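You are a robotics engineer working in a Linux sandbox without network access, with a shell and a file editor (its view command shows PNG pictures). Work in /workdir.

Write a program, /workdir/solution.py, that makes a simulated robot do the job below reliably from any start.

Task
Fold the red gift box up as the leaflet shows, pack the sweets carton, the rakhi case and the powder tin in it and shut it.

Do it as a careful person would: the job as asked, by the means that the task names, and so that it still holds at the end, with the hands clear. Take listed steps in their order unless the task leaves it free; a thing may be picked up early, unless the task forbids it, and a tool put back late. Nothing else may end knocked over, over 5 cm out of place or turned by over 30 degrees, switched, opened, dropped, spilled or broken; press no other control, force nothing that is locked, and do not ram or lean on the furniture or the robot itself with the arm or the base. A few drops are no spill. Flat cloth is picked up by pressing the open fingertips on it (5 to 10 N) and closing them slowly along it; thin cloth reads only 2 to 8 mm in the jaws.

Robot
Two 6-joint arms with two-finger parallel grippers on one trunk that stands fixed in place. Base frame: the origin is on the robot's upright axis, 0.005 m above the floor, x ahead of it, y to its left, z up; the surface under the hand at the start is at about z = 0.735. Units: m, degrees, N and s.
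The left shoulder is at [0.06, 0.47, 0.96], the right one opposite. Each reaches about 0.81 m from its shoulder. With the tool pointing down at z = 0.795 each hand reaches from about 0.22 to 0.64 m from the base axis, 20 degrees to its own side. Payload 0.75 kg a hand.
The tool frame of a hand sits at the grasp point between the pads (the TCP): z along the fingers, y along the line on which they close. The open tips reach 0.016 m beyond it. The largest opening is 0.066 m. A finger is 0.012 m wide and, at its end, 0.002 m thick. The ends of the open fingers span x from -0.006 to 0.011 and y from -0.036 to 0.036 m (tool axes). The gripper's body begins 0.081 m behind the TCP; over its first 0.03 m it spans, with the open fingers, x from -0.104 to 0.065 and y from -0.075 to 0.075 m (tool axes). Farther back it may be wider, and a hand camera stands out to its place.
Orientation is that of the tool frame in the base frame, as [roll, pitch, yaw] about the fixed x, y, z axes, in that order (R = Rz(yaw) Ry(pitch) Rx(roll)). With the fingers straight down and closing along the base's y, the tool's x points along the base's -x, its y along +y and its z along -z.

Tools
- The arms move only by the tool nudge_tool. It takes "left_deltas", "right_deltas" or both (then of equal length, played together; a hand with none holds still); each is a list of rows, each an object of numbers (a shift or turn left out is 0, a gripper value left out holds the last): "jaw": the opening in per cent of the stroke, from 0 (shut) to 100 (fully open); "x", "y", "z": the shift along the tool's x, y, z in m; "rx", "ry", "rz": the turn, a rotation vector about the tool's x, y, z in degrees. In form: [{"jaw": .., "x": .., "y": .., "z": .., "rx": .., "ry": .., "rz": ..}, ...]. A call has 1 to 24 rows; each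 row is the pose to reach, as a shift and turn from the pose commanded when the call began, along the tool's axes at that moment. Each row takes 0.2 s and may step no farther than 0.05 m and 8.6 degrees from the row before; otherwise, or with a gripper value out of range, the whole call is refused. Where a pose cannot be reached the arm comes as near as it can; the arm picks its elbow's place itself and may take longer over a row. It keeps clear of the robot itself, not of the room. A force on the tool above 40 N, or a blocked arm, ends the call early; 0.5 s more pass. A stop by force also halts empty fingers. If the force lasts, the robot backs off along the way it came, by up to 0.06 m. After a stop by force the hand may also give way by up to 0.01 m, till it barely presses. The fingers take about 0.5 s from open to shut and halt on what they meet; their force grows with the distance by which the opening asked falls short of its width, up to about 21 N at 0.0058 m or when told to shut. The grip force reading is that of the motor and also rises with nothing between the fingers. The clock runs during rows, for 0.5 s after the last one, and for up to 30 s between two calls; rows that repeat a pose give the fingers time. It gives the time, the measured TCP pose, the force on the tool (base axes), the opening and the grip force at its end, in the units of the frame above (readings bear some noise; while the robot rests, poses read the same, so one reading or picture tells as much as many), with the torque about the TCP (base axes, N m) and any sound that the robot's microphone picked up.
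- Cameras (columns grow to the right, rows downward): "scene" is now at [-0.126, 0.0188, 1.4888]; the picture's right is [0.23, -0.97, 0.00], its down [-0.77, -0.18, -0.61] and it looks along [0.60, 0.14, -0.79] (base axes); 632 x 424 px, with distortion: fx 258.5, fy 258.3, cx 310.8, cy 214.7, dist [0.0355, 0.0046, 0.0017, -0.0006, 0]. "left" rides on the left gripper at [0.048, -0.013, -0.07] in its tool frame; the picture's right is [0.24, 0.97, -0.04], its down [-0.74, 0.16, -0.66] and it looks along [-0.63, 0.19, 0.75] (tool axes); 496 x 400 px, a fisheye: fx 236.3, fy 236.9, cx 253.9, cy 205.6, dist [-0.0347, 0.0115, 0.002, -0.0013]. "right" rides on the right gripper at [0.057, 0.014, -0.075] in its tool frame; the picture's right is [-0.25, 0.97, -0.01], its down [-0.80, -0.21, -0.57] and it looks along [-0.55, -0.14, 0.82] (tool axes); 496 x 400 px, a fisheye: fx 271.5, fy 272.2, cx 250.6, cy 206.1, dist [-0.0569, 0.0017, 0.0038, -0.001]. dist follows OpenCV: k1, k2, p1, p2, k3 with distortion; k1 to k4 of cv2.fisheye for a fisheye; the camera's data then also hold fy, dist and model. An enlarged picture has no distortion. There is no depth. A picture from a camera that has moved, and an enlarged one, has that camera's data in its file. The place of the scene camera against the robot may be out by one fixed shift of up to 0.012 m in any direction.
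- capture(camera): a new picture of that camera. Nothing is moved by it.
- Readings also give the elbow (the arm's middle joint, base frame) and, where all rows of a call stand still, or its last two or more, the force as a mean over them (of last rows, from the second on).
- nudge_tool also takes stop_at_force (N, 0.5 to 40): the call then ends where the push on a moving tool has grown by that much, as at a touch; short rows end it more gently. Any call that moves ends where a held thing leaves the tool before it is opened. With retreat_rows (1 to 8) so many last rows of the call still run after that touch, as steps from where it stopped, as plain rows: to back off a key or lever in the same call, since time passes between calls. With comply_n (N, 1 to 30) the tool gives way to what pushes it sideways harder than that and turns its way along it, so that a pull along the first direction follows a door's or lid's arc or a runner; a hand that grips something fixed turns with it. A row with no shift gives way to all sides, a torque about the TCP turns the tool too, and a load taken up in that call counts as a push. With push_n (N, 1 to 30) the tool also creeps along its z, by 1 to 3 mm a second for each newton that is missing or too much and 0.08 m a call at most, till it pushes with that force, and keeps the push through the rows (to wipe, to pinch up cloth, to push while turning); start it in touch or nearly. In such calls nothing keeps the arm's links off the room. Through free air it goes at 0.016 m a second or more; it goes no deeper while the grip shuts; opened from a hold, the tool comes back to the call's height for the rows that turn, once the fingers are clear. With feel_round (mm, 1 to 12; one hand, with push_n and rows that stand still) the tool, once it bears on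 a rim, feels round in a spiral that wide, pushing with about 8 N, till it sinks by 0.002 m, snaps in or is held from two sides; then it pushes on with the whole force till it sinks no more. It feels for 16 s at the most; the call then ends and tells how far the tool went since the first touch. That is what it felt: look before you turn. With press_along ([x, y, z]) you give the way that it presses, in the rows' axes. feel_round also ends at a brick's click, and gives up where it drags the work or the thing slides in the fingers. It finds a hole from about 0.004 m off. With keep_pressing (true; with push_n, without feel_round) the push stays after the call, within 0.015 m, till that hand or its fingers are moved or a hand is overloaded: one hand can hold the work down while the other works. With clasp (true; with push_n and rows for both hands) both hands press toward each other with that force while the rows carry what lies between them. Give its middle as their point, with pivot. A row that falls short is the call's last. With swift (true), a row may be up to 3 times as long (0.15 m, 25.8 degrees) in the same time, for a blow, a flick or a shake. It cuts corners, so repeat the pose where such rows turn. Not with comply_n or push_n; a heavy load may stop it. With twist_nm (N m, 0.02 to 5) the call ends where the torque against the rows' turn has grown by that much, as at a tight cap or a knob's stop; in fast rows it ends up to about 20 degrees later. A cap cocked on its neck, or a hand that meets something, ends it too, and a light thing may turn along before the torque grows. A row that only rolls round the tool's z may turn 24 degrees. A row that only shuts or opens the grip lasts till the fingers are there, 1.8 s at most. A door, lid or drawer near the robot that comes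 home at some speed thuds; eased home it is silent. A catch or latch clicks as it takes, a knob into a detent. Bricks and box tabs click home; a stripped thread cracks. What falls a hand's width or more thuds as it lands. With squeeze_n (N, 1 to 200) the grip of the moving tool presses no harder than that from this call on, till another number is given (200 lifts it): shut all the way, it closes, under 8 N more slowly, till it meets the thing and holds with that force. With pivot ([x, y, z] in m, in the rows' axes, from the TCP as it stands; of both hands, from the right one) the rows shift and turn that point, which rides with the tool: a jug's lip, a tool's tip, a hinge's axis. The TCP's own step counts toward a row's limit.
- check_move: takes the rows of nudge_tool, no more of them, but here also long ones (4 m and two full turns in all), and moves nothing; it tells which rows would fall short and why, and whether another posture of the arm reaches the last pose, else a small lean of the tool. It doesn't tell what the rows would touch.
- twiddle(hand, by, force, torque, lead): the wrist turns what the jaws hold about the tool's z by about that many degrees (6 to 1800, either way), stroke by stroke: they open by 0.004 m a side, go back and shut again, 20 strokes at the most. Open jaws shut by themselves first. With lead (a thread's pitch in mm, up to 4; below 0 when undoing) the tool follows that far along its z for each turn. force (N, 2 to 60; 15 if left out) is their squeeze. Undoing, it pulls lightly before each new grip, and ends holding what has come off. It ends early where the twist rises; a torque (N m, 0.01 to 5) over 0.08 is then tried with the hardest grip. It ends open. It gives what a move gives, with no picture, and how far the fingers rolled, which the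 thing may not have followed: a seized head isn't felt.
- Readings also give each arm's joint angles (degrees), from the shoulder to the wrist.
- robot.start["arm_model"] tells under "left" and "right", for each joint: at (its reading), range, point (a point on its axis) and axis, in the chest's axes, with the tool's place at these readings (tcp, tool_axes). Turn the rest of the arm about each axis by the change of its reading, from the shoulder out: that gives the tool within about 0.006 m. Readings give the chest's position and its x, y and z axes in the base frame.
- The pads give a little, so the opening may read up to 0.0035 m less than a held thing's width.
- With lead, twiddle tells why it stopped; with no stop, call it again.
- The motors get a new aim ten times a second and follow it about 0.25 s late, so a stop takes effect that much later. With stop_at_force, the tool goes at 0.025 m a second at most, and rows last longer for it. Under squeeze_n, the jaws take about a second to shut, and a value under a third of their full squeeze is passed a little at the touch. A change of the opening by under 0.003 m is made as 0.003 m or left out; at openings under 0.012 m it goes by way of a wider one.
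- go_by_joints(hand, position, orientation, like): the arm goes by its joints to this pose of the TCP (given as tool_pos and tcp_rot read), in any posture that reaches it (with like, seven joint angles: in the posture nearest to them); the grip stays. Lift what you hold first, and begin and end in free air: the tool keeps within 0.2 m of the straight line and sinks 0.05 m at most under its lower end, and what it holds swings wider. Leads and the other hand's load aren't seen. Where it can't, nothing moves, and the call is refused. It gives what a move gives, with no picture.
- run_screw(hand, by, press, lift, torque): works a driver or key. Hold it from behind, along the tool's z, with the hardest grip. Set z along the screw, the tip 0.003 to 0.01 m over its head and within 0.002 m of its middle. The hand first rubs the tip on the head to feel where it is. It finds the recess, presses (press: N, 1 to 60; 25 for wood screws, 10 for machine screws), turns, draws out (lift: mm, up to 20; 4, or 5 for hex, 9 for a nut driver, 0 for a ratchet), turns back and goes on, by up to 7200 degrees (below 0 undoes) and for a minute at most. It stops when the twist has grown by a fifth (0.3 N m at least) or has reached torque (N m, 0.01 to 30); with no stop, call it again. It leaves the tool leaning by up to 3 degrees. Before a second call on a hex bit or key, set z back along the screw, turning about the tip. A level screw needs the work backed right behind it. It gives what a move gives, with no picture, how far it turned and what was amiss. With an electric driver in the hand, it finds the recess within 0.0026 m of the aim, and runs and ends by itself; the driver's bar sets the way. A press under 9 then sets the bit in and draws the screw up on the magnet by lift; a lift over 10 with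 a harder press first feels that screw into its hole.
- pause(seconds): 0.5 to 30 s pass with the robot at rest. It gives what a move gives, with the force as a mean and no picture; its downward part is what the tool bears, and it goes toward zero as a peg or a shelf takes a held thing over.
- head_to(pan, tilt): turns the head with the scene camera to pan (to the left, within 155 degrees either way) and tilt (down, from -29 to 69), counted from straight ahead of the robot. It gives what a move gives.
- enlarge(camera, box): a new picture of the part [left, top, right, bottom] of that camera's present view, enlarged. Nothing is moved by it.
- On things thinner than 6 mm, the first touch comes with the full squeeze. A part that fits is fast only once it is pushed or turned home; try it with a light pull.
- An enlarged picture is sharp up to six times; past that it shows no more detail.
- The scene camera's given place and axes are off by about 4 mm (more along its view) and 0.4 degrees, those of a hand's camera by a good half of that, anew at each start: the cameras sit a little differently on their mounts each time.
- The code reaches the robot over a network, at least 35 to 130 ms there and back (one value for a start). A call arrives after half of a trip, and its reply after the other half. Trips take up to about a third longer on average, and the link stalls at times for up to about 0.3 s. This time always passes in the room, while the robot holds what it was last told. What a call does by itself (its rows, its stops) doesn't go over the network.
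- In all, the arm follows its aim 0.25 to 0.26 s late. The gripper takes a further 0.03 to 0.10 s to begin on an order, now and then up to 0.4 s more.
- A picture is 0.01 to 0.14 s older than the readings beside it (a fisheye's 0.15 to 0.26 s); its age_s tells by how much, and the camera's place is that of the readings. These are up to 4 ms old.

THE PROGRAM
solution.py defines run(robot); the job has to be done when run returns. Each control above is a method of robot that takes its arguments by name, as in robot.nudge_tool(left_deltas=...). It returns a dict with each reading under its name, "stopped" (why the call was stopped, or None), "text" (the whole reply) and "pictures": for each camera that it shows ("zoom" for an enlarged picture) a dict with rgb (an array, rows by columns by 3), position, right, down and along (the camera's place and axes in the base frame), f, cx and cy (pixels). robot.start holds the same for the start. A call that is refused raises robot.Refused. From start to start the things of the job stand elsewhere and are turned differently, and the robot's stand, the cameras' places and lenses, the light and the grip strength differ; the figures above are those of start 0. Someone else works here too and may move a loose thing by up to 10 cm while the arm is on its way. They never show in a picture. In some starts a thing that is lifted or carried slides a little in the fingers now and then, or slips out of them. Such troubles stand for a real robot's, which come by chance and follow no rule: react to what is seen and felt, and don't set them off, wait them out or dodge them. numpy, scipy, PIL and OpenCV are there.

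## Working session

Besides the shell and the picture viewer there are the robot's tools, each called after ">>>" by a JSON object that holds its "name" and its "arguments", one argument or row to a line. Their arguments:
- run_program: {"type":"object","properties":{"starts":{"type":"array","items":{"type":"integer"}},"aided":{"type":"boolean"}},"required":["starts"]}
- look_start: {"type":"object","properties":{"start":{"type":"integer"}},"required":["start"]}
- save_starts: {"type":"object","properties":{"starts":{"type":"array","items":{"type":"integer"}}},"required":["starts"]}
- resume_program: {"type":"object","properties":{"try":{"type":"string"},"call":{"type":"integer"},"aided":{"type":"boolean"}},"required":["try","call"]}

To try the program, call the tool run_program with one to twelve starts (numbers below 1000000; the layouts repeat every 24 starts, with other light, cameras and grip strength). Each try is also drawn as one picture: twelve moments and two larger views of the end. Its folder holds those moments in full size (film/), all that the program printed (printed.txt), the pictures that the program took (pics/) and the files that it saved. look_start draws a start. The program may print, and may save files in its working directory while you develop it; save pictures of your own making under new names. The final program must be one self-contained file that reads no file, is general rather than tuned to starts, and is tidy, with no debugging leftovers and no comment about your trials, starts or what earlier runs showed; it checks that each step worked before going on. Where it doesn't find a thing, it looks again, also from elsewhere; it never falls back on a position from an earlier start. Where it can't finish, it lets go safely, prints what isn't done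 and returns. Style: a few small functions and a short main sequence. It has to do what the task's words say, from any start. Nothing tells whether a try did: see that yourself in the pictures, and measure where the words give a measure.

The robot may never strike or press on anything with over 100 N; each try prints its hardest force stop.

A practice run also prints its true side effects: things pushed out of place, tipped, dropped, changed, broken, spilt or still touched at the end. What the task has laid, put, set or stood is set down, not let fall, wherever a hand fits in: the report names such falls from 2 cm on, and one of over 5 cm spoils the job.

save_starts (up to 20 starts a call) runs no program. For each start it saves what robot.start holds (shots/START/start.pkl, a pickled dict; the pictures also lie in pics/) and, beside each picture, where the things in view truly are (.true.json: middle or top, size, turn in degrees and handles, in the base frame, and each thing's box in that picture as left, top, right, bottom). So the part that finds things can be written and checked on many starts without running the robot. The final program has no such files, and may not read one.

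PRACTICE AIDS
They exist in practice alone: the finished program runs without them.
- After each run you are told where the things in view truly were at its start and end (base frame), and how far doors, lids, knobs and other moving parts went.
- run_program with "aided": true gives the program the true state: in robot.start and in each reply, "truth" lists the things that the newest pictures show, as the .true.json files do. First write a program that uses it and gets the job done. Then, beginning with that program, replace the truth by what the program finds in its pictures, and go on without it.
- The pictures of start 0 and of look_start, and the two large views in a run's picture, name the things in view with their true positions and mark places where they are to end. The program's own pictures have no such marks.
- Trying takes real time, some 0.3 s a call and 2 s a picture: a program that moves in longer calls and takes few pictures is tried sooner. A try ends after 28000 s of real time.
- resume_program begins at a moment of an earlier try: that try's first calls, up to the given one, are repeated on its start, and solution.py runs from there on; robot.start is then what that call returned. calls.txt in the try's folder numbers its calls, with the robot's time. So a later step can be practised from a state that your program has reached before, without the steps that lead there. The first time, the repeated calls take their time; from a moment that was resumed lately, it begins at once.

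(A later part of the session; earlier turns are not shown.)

```bash
cd /workdir && ./lg
```

```text
 look 393 0.79 [ 390.5 -189.3 -0.4] ([0.394, -0.188], 0.0) front 90/89.5 rim 90/90.2 inner 90/89.0 fs 90/89.4 ffe 90/? ns 90/89.4 nfe 90/? 0.1s
[-0.5 62.9 50.6] [-0.5 62.9 50.6] w0.0 F11.8 [ 7 -8 14]
fbe (20, 180) [72, 72, 72, 72, 72, 72, 71, 72, 72, 72, 72, 72, 72, 72, 72]
 look 402 0.78 [ 390.5 -189.2 -0.4] ([0.394, -0.188], 0.0) front 90/89.5 rim 90/90.2 inner 90/89.0 fs 90/89.4 ffe 90/89.6 ns 90/89.4 nfe 90/89.6 0.1s
408 peak {fbe 144.6, fs 89.4, ns 89.4} ([0.395, -0.187, 0.736], 1.0, 0)
 look 413 0.82 [ 391.8 -188.2 0.4] ([0.396, -0.187], 1.0) front 90/89.5 rim 90/92.0 inner 90/88.3 fs 91/89.4 ffe 90/89.6 fbe 86/85.3 ns 90/89.4 nfe 90/89.6 0.1s
nbe (0, 180) [34, 36, 37, 39, 41, 43, 44, 46, 47, 48, 49, 50, 50, 50, 50]
 look 417 0.81 [ 391.7 -188.2 0.3] ([0.396, -0.187], 1.0) front 90/89.5 rim 90/92.0 inner 90/88.3 fs 91/89.4 ffe 90/89.6 fbe 86/85.3 ns 90/89.4 nfe 90/89.6 0.1s
423 peak {nbe 145.4, ns 89.4, fs 89.5} ([0.396, -0.187, 0.737], 1.0, 1)
 look 428 0.82 [ 392. -187.9 0.7] ([0.396, -0.187], 1.0) front 90/89.5 rim 90/93.0 inner 90/87.5 fs 91/89.5 ffe 90/? fbe 86/85.2 ns 89/90.0 nfe 90/89.6 nbe 86/85.9 0.1s
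saved at call 428
 look 433 0.85 [ 391.9 -187.8 0.7] ([0.396, -0.186], 1.0) front 90/89.5 rim 90/93.0 inner 90/87.5 fs 92/89.5 ffe 90/? fbe 86/85.2 ns 88/90.0 nfe 90/89.6 nbe 86/? 0.1s
[ 0.1 -260.4 0.3] [ 0.2 -319.2 -1.7] w58.8 F6.4 [ 5 -2 17]
[ -0.7 -261.1 1.8] [ -0.2 -290.5 26.1] w38.1 F0.0 [-7 0 16]
 look 448 0.85 [ 391.7 -187.6 0.7] ([0.396, -0.186], 1.0) front 90/89.6 rim 90/93.0 inner 90/87.5 fs 92/89.5 ffe 90/? fbe 86/85.2 ns 88/90.0 nfe 90/89.6 nbe 86/? 0.1s
[ -0.5 -262.1 0.3] [ -0.3 -319.5 -1.6] w57.4 F6.2 [ 2 -2 18]
[ -0.4 -262.2 1.5] [ -0.1 -291.4 25.5] w37.8 F0.1 [-7 -1 17]
 look 461 0.87 [ 391.5 -187.7 0.7] ([0.396, -0.186], 1.0) front 90/89.6 rim 90/93.0 inner 90/87.5 fs 92/89.5 ffe 90/? fbe 86/85.2 ns 88/90.0 nfe 90/89.6 nbe 86/? 0.1s
[ 0.4 -262.7 0.6] [ 0.7 -319.4 -1.2] w56.7 F5.8 [ 4 -1 15]
[ -0.2 -263.5 1.8] [ 0.3 -292.3 25.6] w37.4 F0.0 [-6 -2 17]
 look 474 0.86 [ 391.3 -187.7 0.7] ([0.395, -0.186], 1.0) front 90/89.6 rim 90/93.0 inner 90/87.4 fs 92/89.5 ffe 90/? fbe 86/85.2 ns 88/90.0 nfe 90/89.6 nbe 86/? 0.2s
[ -1. -262.4 0.6] [ -0.9 -318.7 -1.4] w56.3 F6.1 [ 0 -1 22]
[ -0.3 -262.8 1.8] [ 0. -292.3 25.8] w38.1 F0.0 [-6 -1 17]
 look 486 0.86 [ 391.1 -187.8 0.7] ([0.395, -0.186], 1.0) front 90/89.6 rim 90/93.1 inner 90/87.4 fs 92/89.5 ffe 90/? fbe 86/85.2 ns 88/90.0 nfe 90/89.6 nbe 86/? 0.2s
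[ -1.8 -262.4 0.8] [ -1.6 -319.1 -1.1] w56.7 F6.1 [-1 -2 15]
[ -1. -262.6 2.1] [ -0.4 -291.4 25.9] w37.4 F0.1 [-8 -1 21]
 look 498 0.88 [ 390.9 -187.6 0.8] ([0.395, -0.186], 1.0) front 90/89.6 rim 90/93.1 inner 90/87.4 fs 92/89.5 ffe 90/? fbe 86/85.2 ns 88/90.0 nfe 90/89.6 nbe 86/? 0.2s
[ -1.1 -262. 1.1] [ -0.8 -318. -0.9] w56.0 F5.9 [ 4 -3 21]
[ -0.6 -262.4 2.5] [ -0.1 -292. 27.1] w38.5 F0.1 [-6 0 19]
 look 513 0.88 [ 390.8 -187.7 0.8] ([0.395, -0.186], 1.0) front 90/89.7 rim 90/93.1 inner 90/87.4 fs 92/89.5 ffe 90/? fbe 86/85.2 ns 88/90.0 nfe 90/89.6 nbe 86/? 0.2s
[ 0.5 -264.3 1.4] [ 0.6 -319.6 -0.4] w55.3 F6.1 [ 7 -4 20]
[ 1.2 -264.3 2.7] [ 1.2 -293.2 26.5] w37.4 F0.0 [-3 -1 15]
```

```bash
cd /workdir && ls && wc -l src/*.py dev/*.py && cat mk lg
```

```text
dev
lg
mk
pics
runs
shots
solution.py
src
start0
tmp
  186 src/a_geom.py
  196 src/b_vision.py
  187 src/c_motion.py
  154 src/d_fold.py
   75 dev/devtools.py
   26 dev/e1.py
   20 dev/e2.py
   13 dev/e3.py
   16 dev/e4.py
   27 dev/fake.py
   25 dev/kin0.py
   50 dev/lib0.py
   47 dev/vis0.py
 1022 total
#!/bin/bash
cat src/*.py dev/devtools.py "$@" > solution.py; python3 -c "import ast;ast.parse(open('/workdir/solution.py').read());exec(open('/workdir/solution.py').read())"
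#!/bin/bash
d=$(ls -d runs/${1}*|tail -1); cat $d/log.txt | sed "s/'//g;s/front ear/fe/g;s/back ear/be/g;s/side/s/g;s/near /n/g;s/far /f/g;s/: / /g;s/  */ /g"
```

```bash
cd /workdir && cat src/a_geom.py src/b_vision.py
```

```text
"""Fold the red gift box, pack three gifts in it and shut it.

Lengths are in millimetres and angles in degrees, except where the robot is called.
Box frame: origin on the table under the middle of the box's floor, y toward the front wall, z up.
A hand's pose is that of the point between its fingertips.
"""
import re

import cv2
import numpy as np
from numpy.linalg import inv, norm
from scipy.spatial.transform import Rotation

# ---------------------------------------------------------------- geometry

X, Y, Z = np.eye(3)
DOWN = np.diag([-1.0, 1.0, -1.0])


def rot(vector):
    return cv2.Rodrigues(np.radians(np.asarray(vector, float)))[0]


def rotvec(R):
    return Rotation.from_matrix(R[:3, :3]).as_rotvec(degrees=True)


def pose(p=(0, 0, 0), R=np.eye(3)):
    T = np.eye(4)
    T[:3, :3], T[:3, 3] = R, p
    return T


def offset(six):
    return pose(six[:3], rot(six[3:]))


def about(point, vector):
    R = rot(vector)
    return pose(point - R @ point, R)


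def apply(T, points):
    return np.asarray(points, float) @ T[:3, :3].T + T[:3, 3]


def unit(v):
    return v / (norm(v, axis=-1, keepdims=True) + 1e-12)


def blend(A, B, t):
    return pose(A[:3, 3] + t * (B - A)[:3, 3], A[:3, :3] @ rot(t * rotvec(A[:3, :3].T @ B[:3, :3])))


def wrap(angle, period=360):
    return (angle + period / 2) % period - period / 2


# ---------------------------------------------------------------- the arms

HANDS = ("left", "right")
SHOULDER = {"left": np.array([60.0, 470, 960]), "right": np.array([60.0, -470, 960])}
UPPER_ARM, FOREARM, ELBOW_BEND = 305.9, 300.0, 11.23
WRIST_TO_TIP, TCP_TO_TIP = np.array([2.6, 0, 215.7]), np.array([2.6, 0, 16.0])


def chain(hand, q):
    """Fingertip pose, elbow, wrist and joint axes at the joint angles q."""
    waist = rot(Z * q[0])
    elbow = SHOULDER[hand] + UPPER_ARM * waist @ rot(Y * (q[1] + ELBOW_BEND))[:, 2]
    forearm = waist @ rot(Y * (q[1] + q[2])) @ rot(Z * q[3])
    wrist = elbow + FOREARM * forearm[:, 2]
    R = forearm @ rot(Y * q[4]) @ rot(Z * q[5])
    axes = np.array([Z, waist[:, 1], waist[:, 1], forearm[:, 2], forearm[:, 1], R[:, 2]])
    return pose(wrist + R @ WRIST_TO_TIP, R), elbow, wrist, axes


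def joints(hand, T):
    """Joint angles for a fingertip pose, elbow up and wrist bent down; the arm stretches toward one too far off."""
    d = T[:3, 3] - T[:3, :3] @ WRIST_TO_TIP - SHOULDER[hand]
    reach = min(norm(d), UPPER_ARM + FOREARM - 0.01)
    waist, slope = np.degrees([np.arctan2(d[1], d[0]), np.arccos(d[2] / norm(d))])
    upper, fore = (np.degrees(np.arccos((a * a + reach * reach - b * b) / (2 * a * reach)))
                   for a, b in ((UPPER_ARM, FOREARM), (FOREARM, UPPER_ARM)))
    M = (rot(Z * waist) @ rot(Y * (slope + fore))).T @ T[:3, :3]
    wrist = np.degrees([np.arctan2(M[1, 2], M[0, 2]), np.arccos(min(M[2, 2], 1)), np.arctan2(M[2, 1], -M[2, 0])])
    return np.array([waist, slope - upper - ELBOW_BEND, upper + fore + ELBOW_BEND, *wrist])


def sag_and_friction(hand, q, push=(0, 0, 0)):
    """How far each joint gives under the arm's weight and the fingertips' push, and how far it trails its command."""
    T, elbow, wrist, axes = chain(hand, q)
    gripper = 0.1 * T[:3, 2] + 0.007 * T[:3, 0]
    forearm = gripper + 1.75e-3 * (wrist - elbow)
    arm = forearm + 3.04e-3 * (elbow - SHOULDER[hand])
    load = (np.cross(Z, [arm, arm, forearm, gripper, gripper, gripper]) * axes).sum(1)
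    torque = np.cross(axes, T[:3, 3] - np.array([SHOULDER[hand]] * 2 + [elbow] + [wrist] * 3)) @ push / 1000
    sag = load * [0, 1.02, 0.98, 4.18, 1.58, 0] - torque * [0.25, 0.19, 0.2, 0.45, 0.45, 1.0]
    return sag, [0.12, 0.19, 0.42, 0.12, 0.17, 0.13] + abs(sag) * [0, 0.59, 0, 0.39, 0, 0]


def hand_balls(opening):
    """Balls (x, y, z, radius) that fill a hand, in the axes of its fingertips."""
    finger = [(0, 0.7 * r, -2.7 * r, r) for r in (2, 3, 4.5)]
    finger += [(s * x, y, z, r) for s in (-1, 1) for x, y, z, r in
               ((4, 1, -3, 1.7), (5, 2, -8, 2.7), (6, 4, -15, 4), (7, 6, -23, 5.5), (9, 8.5, -33, 7.5),
                (11, 12, -46, 10), (16, 14.5, -61, 12), (16, 16, -77, 13))]
    balls = [(x, s * (y + opening / 2), z, r) for s in (-1, 1) for x, y, z, r in finger]
    balls += [(0, y, -108, 26) for y in (-58, -30, 0, 30, 58)]
    balls += [(0, 0, z, 38) for z in (-145, -180, -215)]
    return np.array(balls + [(50, 0, -95, 25), (-85, 0, -137, 34), (-50, 0, -143, 22)], float)


# ---------------------------------------------------------------- the box

CARD = 1.5


def box_panels():
    """name: (parent, outline in the flat blank); an outline's first edge is the crease to its parent."""
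    def strip(y0, y1, w0, w1):
        return [(-w0, y0), (w0, y0), (w1, y1), (-w1, y1)]

    panels = {"floor": (None, strip(-74.5, 74.5, 91, 91)),
              "front": ("floor", strip(74.5, 126.5, 91, 91)),
              "rim": ("front", strip(126.5, 131.4, 88.6, 88.6)),
              "inner": ("rim", strip(131.4, 182.3, 88.6, 85.9)),
              "back": ("floor", strip(-74.5, -126.5, 91, 91)),
              "lid": ("back", strip(-126.5, -269, 87.3, 87.3)),
              "flap": ("lid", strip(-269, -313.3, 83.2, 71.5))}
    for side, s in (("far", 1), ("near", -1)):
        for name, parent, outline in (
                ("side", "floor", [(91, -72.3), (91, 72.3), (142.9, 72.3), (142.9, -72.3)]),
                ("front ear", side + " side", [(92.5, 72.3), (141.5, 72.3), (141.5, 112), (131.4, 132.2), (92.5, 132.2)]),
                ("back ear", side + " side", [(92.5, -72.3), (141.5, -72.3), (141.5, -109.2), (131.6, -129.1), (92.5, -129.1)]),
                ("wing", "lid", [(87.3, -264), (87.3, -129.5), (97, -133), (106.4, -139.4), (120.6, -157.5), (132.4, -181),
                                 (132.4, -246.5)])):
            panels[f"{side} {name}"] = (parent, [(s * x, y) for x, y in outline])
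    return {name: (parent, anticlockwise(np.c_[outline, [CARD / 2] * len(outline)]))
            for name, (parent, outline) in panels.items()}


def anticlockwise(corners):
    turning = np.cross(corners[1] - corners[0], corners[2] - corners[1])[2]
    return corners if turning > 0 else np.roll(corners[::-1], 2, axis=0)


PANELS = box_panels()
CREASES = list(PANELS)[1:]


def panel_frames(box, angles):
    """For each panel, the motion that takes it from the flat blank to its place."""
    frames = {"floor": box}
    for name in CREASES:
        parent, corners = PANELS[name]
        frames[name] = frames[parent] @ about(corners[0], unit(corners[1] - corners[0]) * angles.get(name, 0))
    return frames


def edge_points(step=4.0):
    """Points along all panels' edges: place, direction and number of the panel."""
    rows = [(*(a + unit(b - a) * t), *unit(b - a), k)
            for k, (_, corners) in enumerate(PANELS.values())
            for a, b in zip(corners, np.roll(corners, -1, axis=0)) for t in np.arange(3, norm(b - a) - 2, step)]
    rows = np.array(rows)
    return rows[:, :3], rows[:, 3:6], rows[:, 6].astype(int)


EDGE_AT, EDGE_ALONG, EDGE_PANEL = edge_points()


def cast(frames, origin, rays):
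    """Distance to the first panel along each ray and that panel's number (-1 for none)."""
    depth, hit = np.full(len(rays), np.inf), np.full(len(rays), -1)
    for k, (name, (_, corners)) in enumerate(PANELS.items()):
        back = inv(frames[name])
        o, d = apply(back, origin), rays @ back[:3, :3].T
        t = (CARD / 2 - o[2]) / (d[:, 2] + 1e-12)
        inward = np.cross(Z, unit(np.roll(corners, -1, axis=0) - corners))
        inside = ((o + t[:, None] * d) @ inward.T > (corners * inward).sum(1) - 0.8).all(1)
        first = inside & (t > 0) & (t < depth)
        depth[first], hit[first] = t[first], k
    return depth, hit


# ---------------------------------------------------------------- seeing

DECK_EDGE, DECK_TOP = 186.0, 833.0


class View:
    """A picture with its camera and the arms' readings."""

    def __init__(self, camera, picture, q, openings):
        self.camera, self.data, self.q, self.openings = camera, picture, dict(q), dict(openings)
        self.rgb = cv2.GaussianBlur(picture["rgb"].astype(np.float32), (0, 0), 0.7)
        u, _, vt = np.linalg.svd(np.array([picture["right"], picture["down"], picture["along"]]).T)
        self.mount = pose(1000 * np.array(picture["position"]), u @ vt)
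        if camera in HANDS:
            self.mount = inv(chain(camera, q[camera])[0]) @ self.mount

    def pixels(self, points):
        """Where points, given in the camera's axes, show."""
        x, y, z = np.moveaxis(points, -1, 0)
        model, k = self.data.get("model"), self.data.get("dist")
        if model == "fisheye":
            r = np.hypot(x, y) + 1e-9
            t = np.minimum(np.arctan2(r, z), 1.6)
            s = t * (1 + k[0] * t ** 2 + k[1] * t ** 4 + k[2] * t ** 6 + k[3] * t ** 8) / r
            a, b = x * s, y * s
        else:
            a, b = x / np.maximum(z, 1e-3), y / np.maximum(z, 1e-3)
            if model:
                r = a * a + b * b
                s = 1 + k[0] * r + k[1] * r * r + k[4] * r ** 3
                a, b = a * s + 2 * k[2] * a * b + k[3] * (r + 2 * a * a), b * s + k[2] * (r + 2 * b * b) + 2 * k[3] * a * b
        return np.stack([self.data["f"] * a + self.data["cx"], self.data.get("fy", self.data["f"]) * b + self.data["cy"]], -1)

    def colours(self, pixels):
        return cv2.remap(self.rgb, pixels.astype(np.float32), None, cv2.INTER_LINEAR)


def redness(rgb):
    return (rgb[..., 0] - rgb[..., 1]) / (rgb[..., 0] + rgb[..., 1] + 10)


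BOX, FOLDS = slice(0, 6), slice(6, 20)
ERRORS = {"scene": slice(20, 26), "left": slice(26, 44), "right": slice(44, 62)}


def box_pose(x):
    return pose(x[:3], rot(Z * x[5]) @ rot([x[3], x[4], 0]))


def true_tip(x, hand, q):
    errors = x[ERRORS[hand]]
    return arm_base(x, hand) @ chain(hand, q + errors[12:])[0]


def arm_base(x, hand):
    return pose(SHOULDER[hand]) @ offset(x[ERRORS[hand]][6:12]) @ pose(-SHOULDER[hand])


def camera_pose(x, view):
    T = view.mount @ offset(x[ERRORS[view.camera]][:6])
    return true_tip(x, view.camera, view.q[view.camera]) @ T if view.camera in HANDS else T


def arm_balls(x, hand, q, opening):
    T, elbow, wrist, _ = chain(hand, q + x[ERRORS[hand]][12:])
    balls = hand_balls(opening)
    links = np.r_[np.linspace(wrist, elbow, 9)[1:], np.linspace(elbow, SHOULDER[hand], 7)[1:], [SHOULDER[hand] - 90 * Z]]
    return apply(arm_base(x, hand), np.r_[apply(T, balls[:, :3]), links]), np.r_[balls[:, 3], [36] * 5, [55] * 3, [45] * 6, 100]


def edges_in_space(x):
    frames = panel_frames(box_pose(x), dict(zip(CREASES, x[FOLDS])))
    T = np.array(list(frames.values()))[EDGE_PANEL]
    return np.einsum("nij,nj->ni", T[:, :3, :3], EDGE_AT) + T[:, :3, 3], T[:, :3, :3], frames


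def unhidden(x, view, points):
    """Which points the robot itself doesn't hide from a camera."""
    camera = camera_pose(x, view)
    eye = camera[:3, 3]
    rays, depth = unit(points - eye), norm(points - eye, axis=1)
    free = rays @ camera[:3, 2] > 0.55
    for hand in HANDS:
        centres, radii = arm_balls(x, hand, view.q[hand], view.openings[hand])
        along, distance = rays @ (centres - eye).T, norm(centres - eye, axis=1)
        radii = radii + 1 + 0.012 * distance
        free &= ~((distance ** 2 - along ** 2 < radii ** 2) & (along > 0) & (along < depth[:, None]) & (distance > 1.3 * radii)).any(1)
    if view.camera == "scene":
        free &= eye[0] + rays[:, 0] * (DECK_TOP - eye[2]) / rays[:, 2] > DECK_EDGE + 8
    return free


def edge_motion(x, view, free):
    """Pixels of all edge points and how they move with the free parts of the state."""
    points, back = edges_in_space(x)[0], inv(camera_pose(x, view))
    pixels = view.pixels(apply(back, points))
    J = np.zeros((len(points), 2, len(x)))
    for i in np.r_[BOX, FOLDS, ERRORS[view.camera]]:
        if free[i]:
            moved = x + 0.01 * (np.arange(len(x)) == i)
            seen = apply(back, edges_in_space(moved)[0]) if i < FOLDS.stop else apply(inv(camera_pose(moved, view)), points)
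            J[:, :, i] = (view.pixels(seen) - pixels) / 0.01
    return J


def visible_edges(x, view):
    """Edge points that should show: number, pixel, outward normal, and whether no card lies behind them."""
    points, axes, frames = edges_in_space(x)
    camera = camera_pose(x, view)
    eye, back = camera[:3, 3], inv(camera)
    rays, depth = unit(points - eye), norm(points - eye, axis=1)
    along, face = np.einsum("nij,nj->ni", axes, EDGE_ALONG), axes[:, :, 2]
    out = unit(np.cross(along, rays)) * np.sign((rays * face).sum(1))[:, None]
    aside = out * (1.2 + 2.5 * depth / view.data["f"])[:, None]
    behind_depth, behind = cast(frames, eye, unit(points + aside - eye))
    faces = np.array([T[:3, 2] for T in frames.values()])
    distinct = (behind < 0) | (abs((faces[behind] * face).sum(1)) < 0.85) & (behind_depth > depth - 15)
    index = np.flatnonzero(distinct & (cast(frames, eye, rays)[0] > depth - 4) & unhidden(x, view, points))
    points = (points + face * CARD / 2 * np.sign((out * face).sum(1))[:, None])[index]
    pixels = view.pixels(apply(back, points))
    normal = unit(view.pixels(apply(back, points + 0.1 * along[index])) - pixels)[:, ::-1] * [1, -1]
    normal *= np.sign(((view.pixels(apply(back, points + 0.1 * out[index])) - pixels) * normal).sum(1))[:, None]
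    inside = ((pixels > 3) & (pixels < np.array(view.rgb.shape[1::-1]) - 4)).all(1)
    return index[inside], pixels[inside], normal[inside], behind[index][inside] < 0


def edge_strength(view, pixels, normal, outline, reach):
    """How much each place along the normals looks like an edge of the card; 1 is just enough."""
    steps = np.arange(-reach - 3, reach + 3.01, 0.5)
    rgb = view.colours(pixels[:, None] + normal[:, None] * steps[:, None])
    red, light = redness(rgb), np.log(rgb.sum(2) + 30)
    against_table = (red[:, 4:-8] - red[:, 8:-4]) / 0.05
    against_card = abs(light[:, 4:-8] - light[:, 8:-4]) / 0.06 * (red[:, 12:] > 0.2)
    strength = np.where(outline[:, None], against_table, against_card)
    return steps[6:-6], strength * (red[:, 3:-9] > 0.2) * (rgb[:, 12:].max(2) > 25)


def find_edges(x, view, reach):
    """Edge points found within reach pixels of their expected place: number, normal and distance."""
    index, pixels, normal, outline = visible_edges(x, view)
    if not len(index):
        return index, normal, np.zeros(0), index
    steps, strength = edge_strength(view, pixels, normal, outline, reach)
    peak = (strength[:, 1:-1] >= strength[:, :-2]) & (strength[:, 1:-1] >= strength[:, 2:]) & (strength[:, 1:-1] > 1)
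    k = (peak * np.minimum(strength, 3 + 0.1 * strength)[:, 1:-1] / (1 + (steps[1:-1] / reach) ** 2)).argmax(1) + 1
    a, b, c = (strength[np.arange(len(k)), k + i] for i in (-1, 0, 1))
    found = peak.any(1)
    return index[found], normal[found], (steps[k] + 0.25 * (a - c) / np.minimum(a - 2 * b + c, -1e-6))[found], index


class Belief:
    """Mean and covariance of the box's pose, its creases' angles and the errors of the cameras and the arms."""

    def __init__(self):
        arm = [2, 2, 2, 0.25, 0.25, 0.25, 3, 3, 3, 0.4, 0.4, 0.4, 0.4, 0.6, 0.6, 2, 2, 3]
        self.x = np.zeros(62)
        self.cov = np.diag(np.square([30, 30, 10, 0.01, 0.01, 5] + [0.01] * 14 + [7, 7, 8, 0.4, 0.4, 0.4] + arm + arm))

    @property
    def box(self):
        return box_pose(self.x)

    @property
    def angles(self):
        return dict(zip(CREASES, self.x[FOLDS]))

    def expect(self, name, angle, spread):
        i = FOLDS.start + CREASES.index(name)
        self.x[i], self.cov[i], self.cov[:, i] = angle, 0, 0
        self.cov[i, i] = spread ** 2

    def loosen(self, shift, turn, hands=()):
        self.cov[[0, 1, 5], [0, 1, 5]] += np.square([shift, shift, turn])
        for hand in hands:
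            i = np.r_[ERRORS[hand]][6:]
            self.cov[i, i] += np.square([0.3] * 3 + [0.02] * 3 + [0.05, 0.05, 0.05, 0.15, 0.15, 0.15])

    def fit(self, views, reaches, start=None):
        """The state that best explains the views, its covariance, and the share of expected edges that were found."""
        x = (self.x if start is None else start).copy()
        prior, free = inv(self.cov), np.diag(self.cov) > 0.011 ** 2
        motions = [edge_motion(x, view, free) for view in views]
        for reach in reaches:
            found = [find_edges(x, view, reach) for view in views]
            J = np.concatenate([np.einsum("nk,nkp->np", f[1], motion[f[0]]) for f, motion in zip(found, motions)])
            miss, step = np.concatenate([f[2] for f in found]), np.zeros(len(x))
            for scale in np.maximum(0.5, reach * np.array([0.6, 0.4, 0.25, 0.15, 0.15])):
                weight = 1 / (1 + ((miss - J @ step) / scale) ** 2) ** 2 / (3 * scale) ** 2
                information = prior + J.T @ (J * weight[:, None])
                step = np.linalg.solve(information, prior @ (self.x - x) + J.T @ (weight * miss))
            x += step
            if abs(step).max() > 3:
                motions = [edge_motion(x, view, free) for view in views]
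        return x, inv(information), (abs(miss - J @ step) < 1.2).sum() / (sum(len(f[3]) for f in found) + 5)
```

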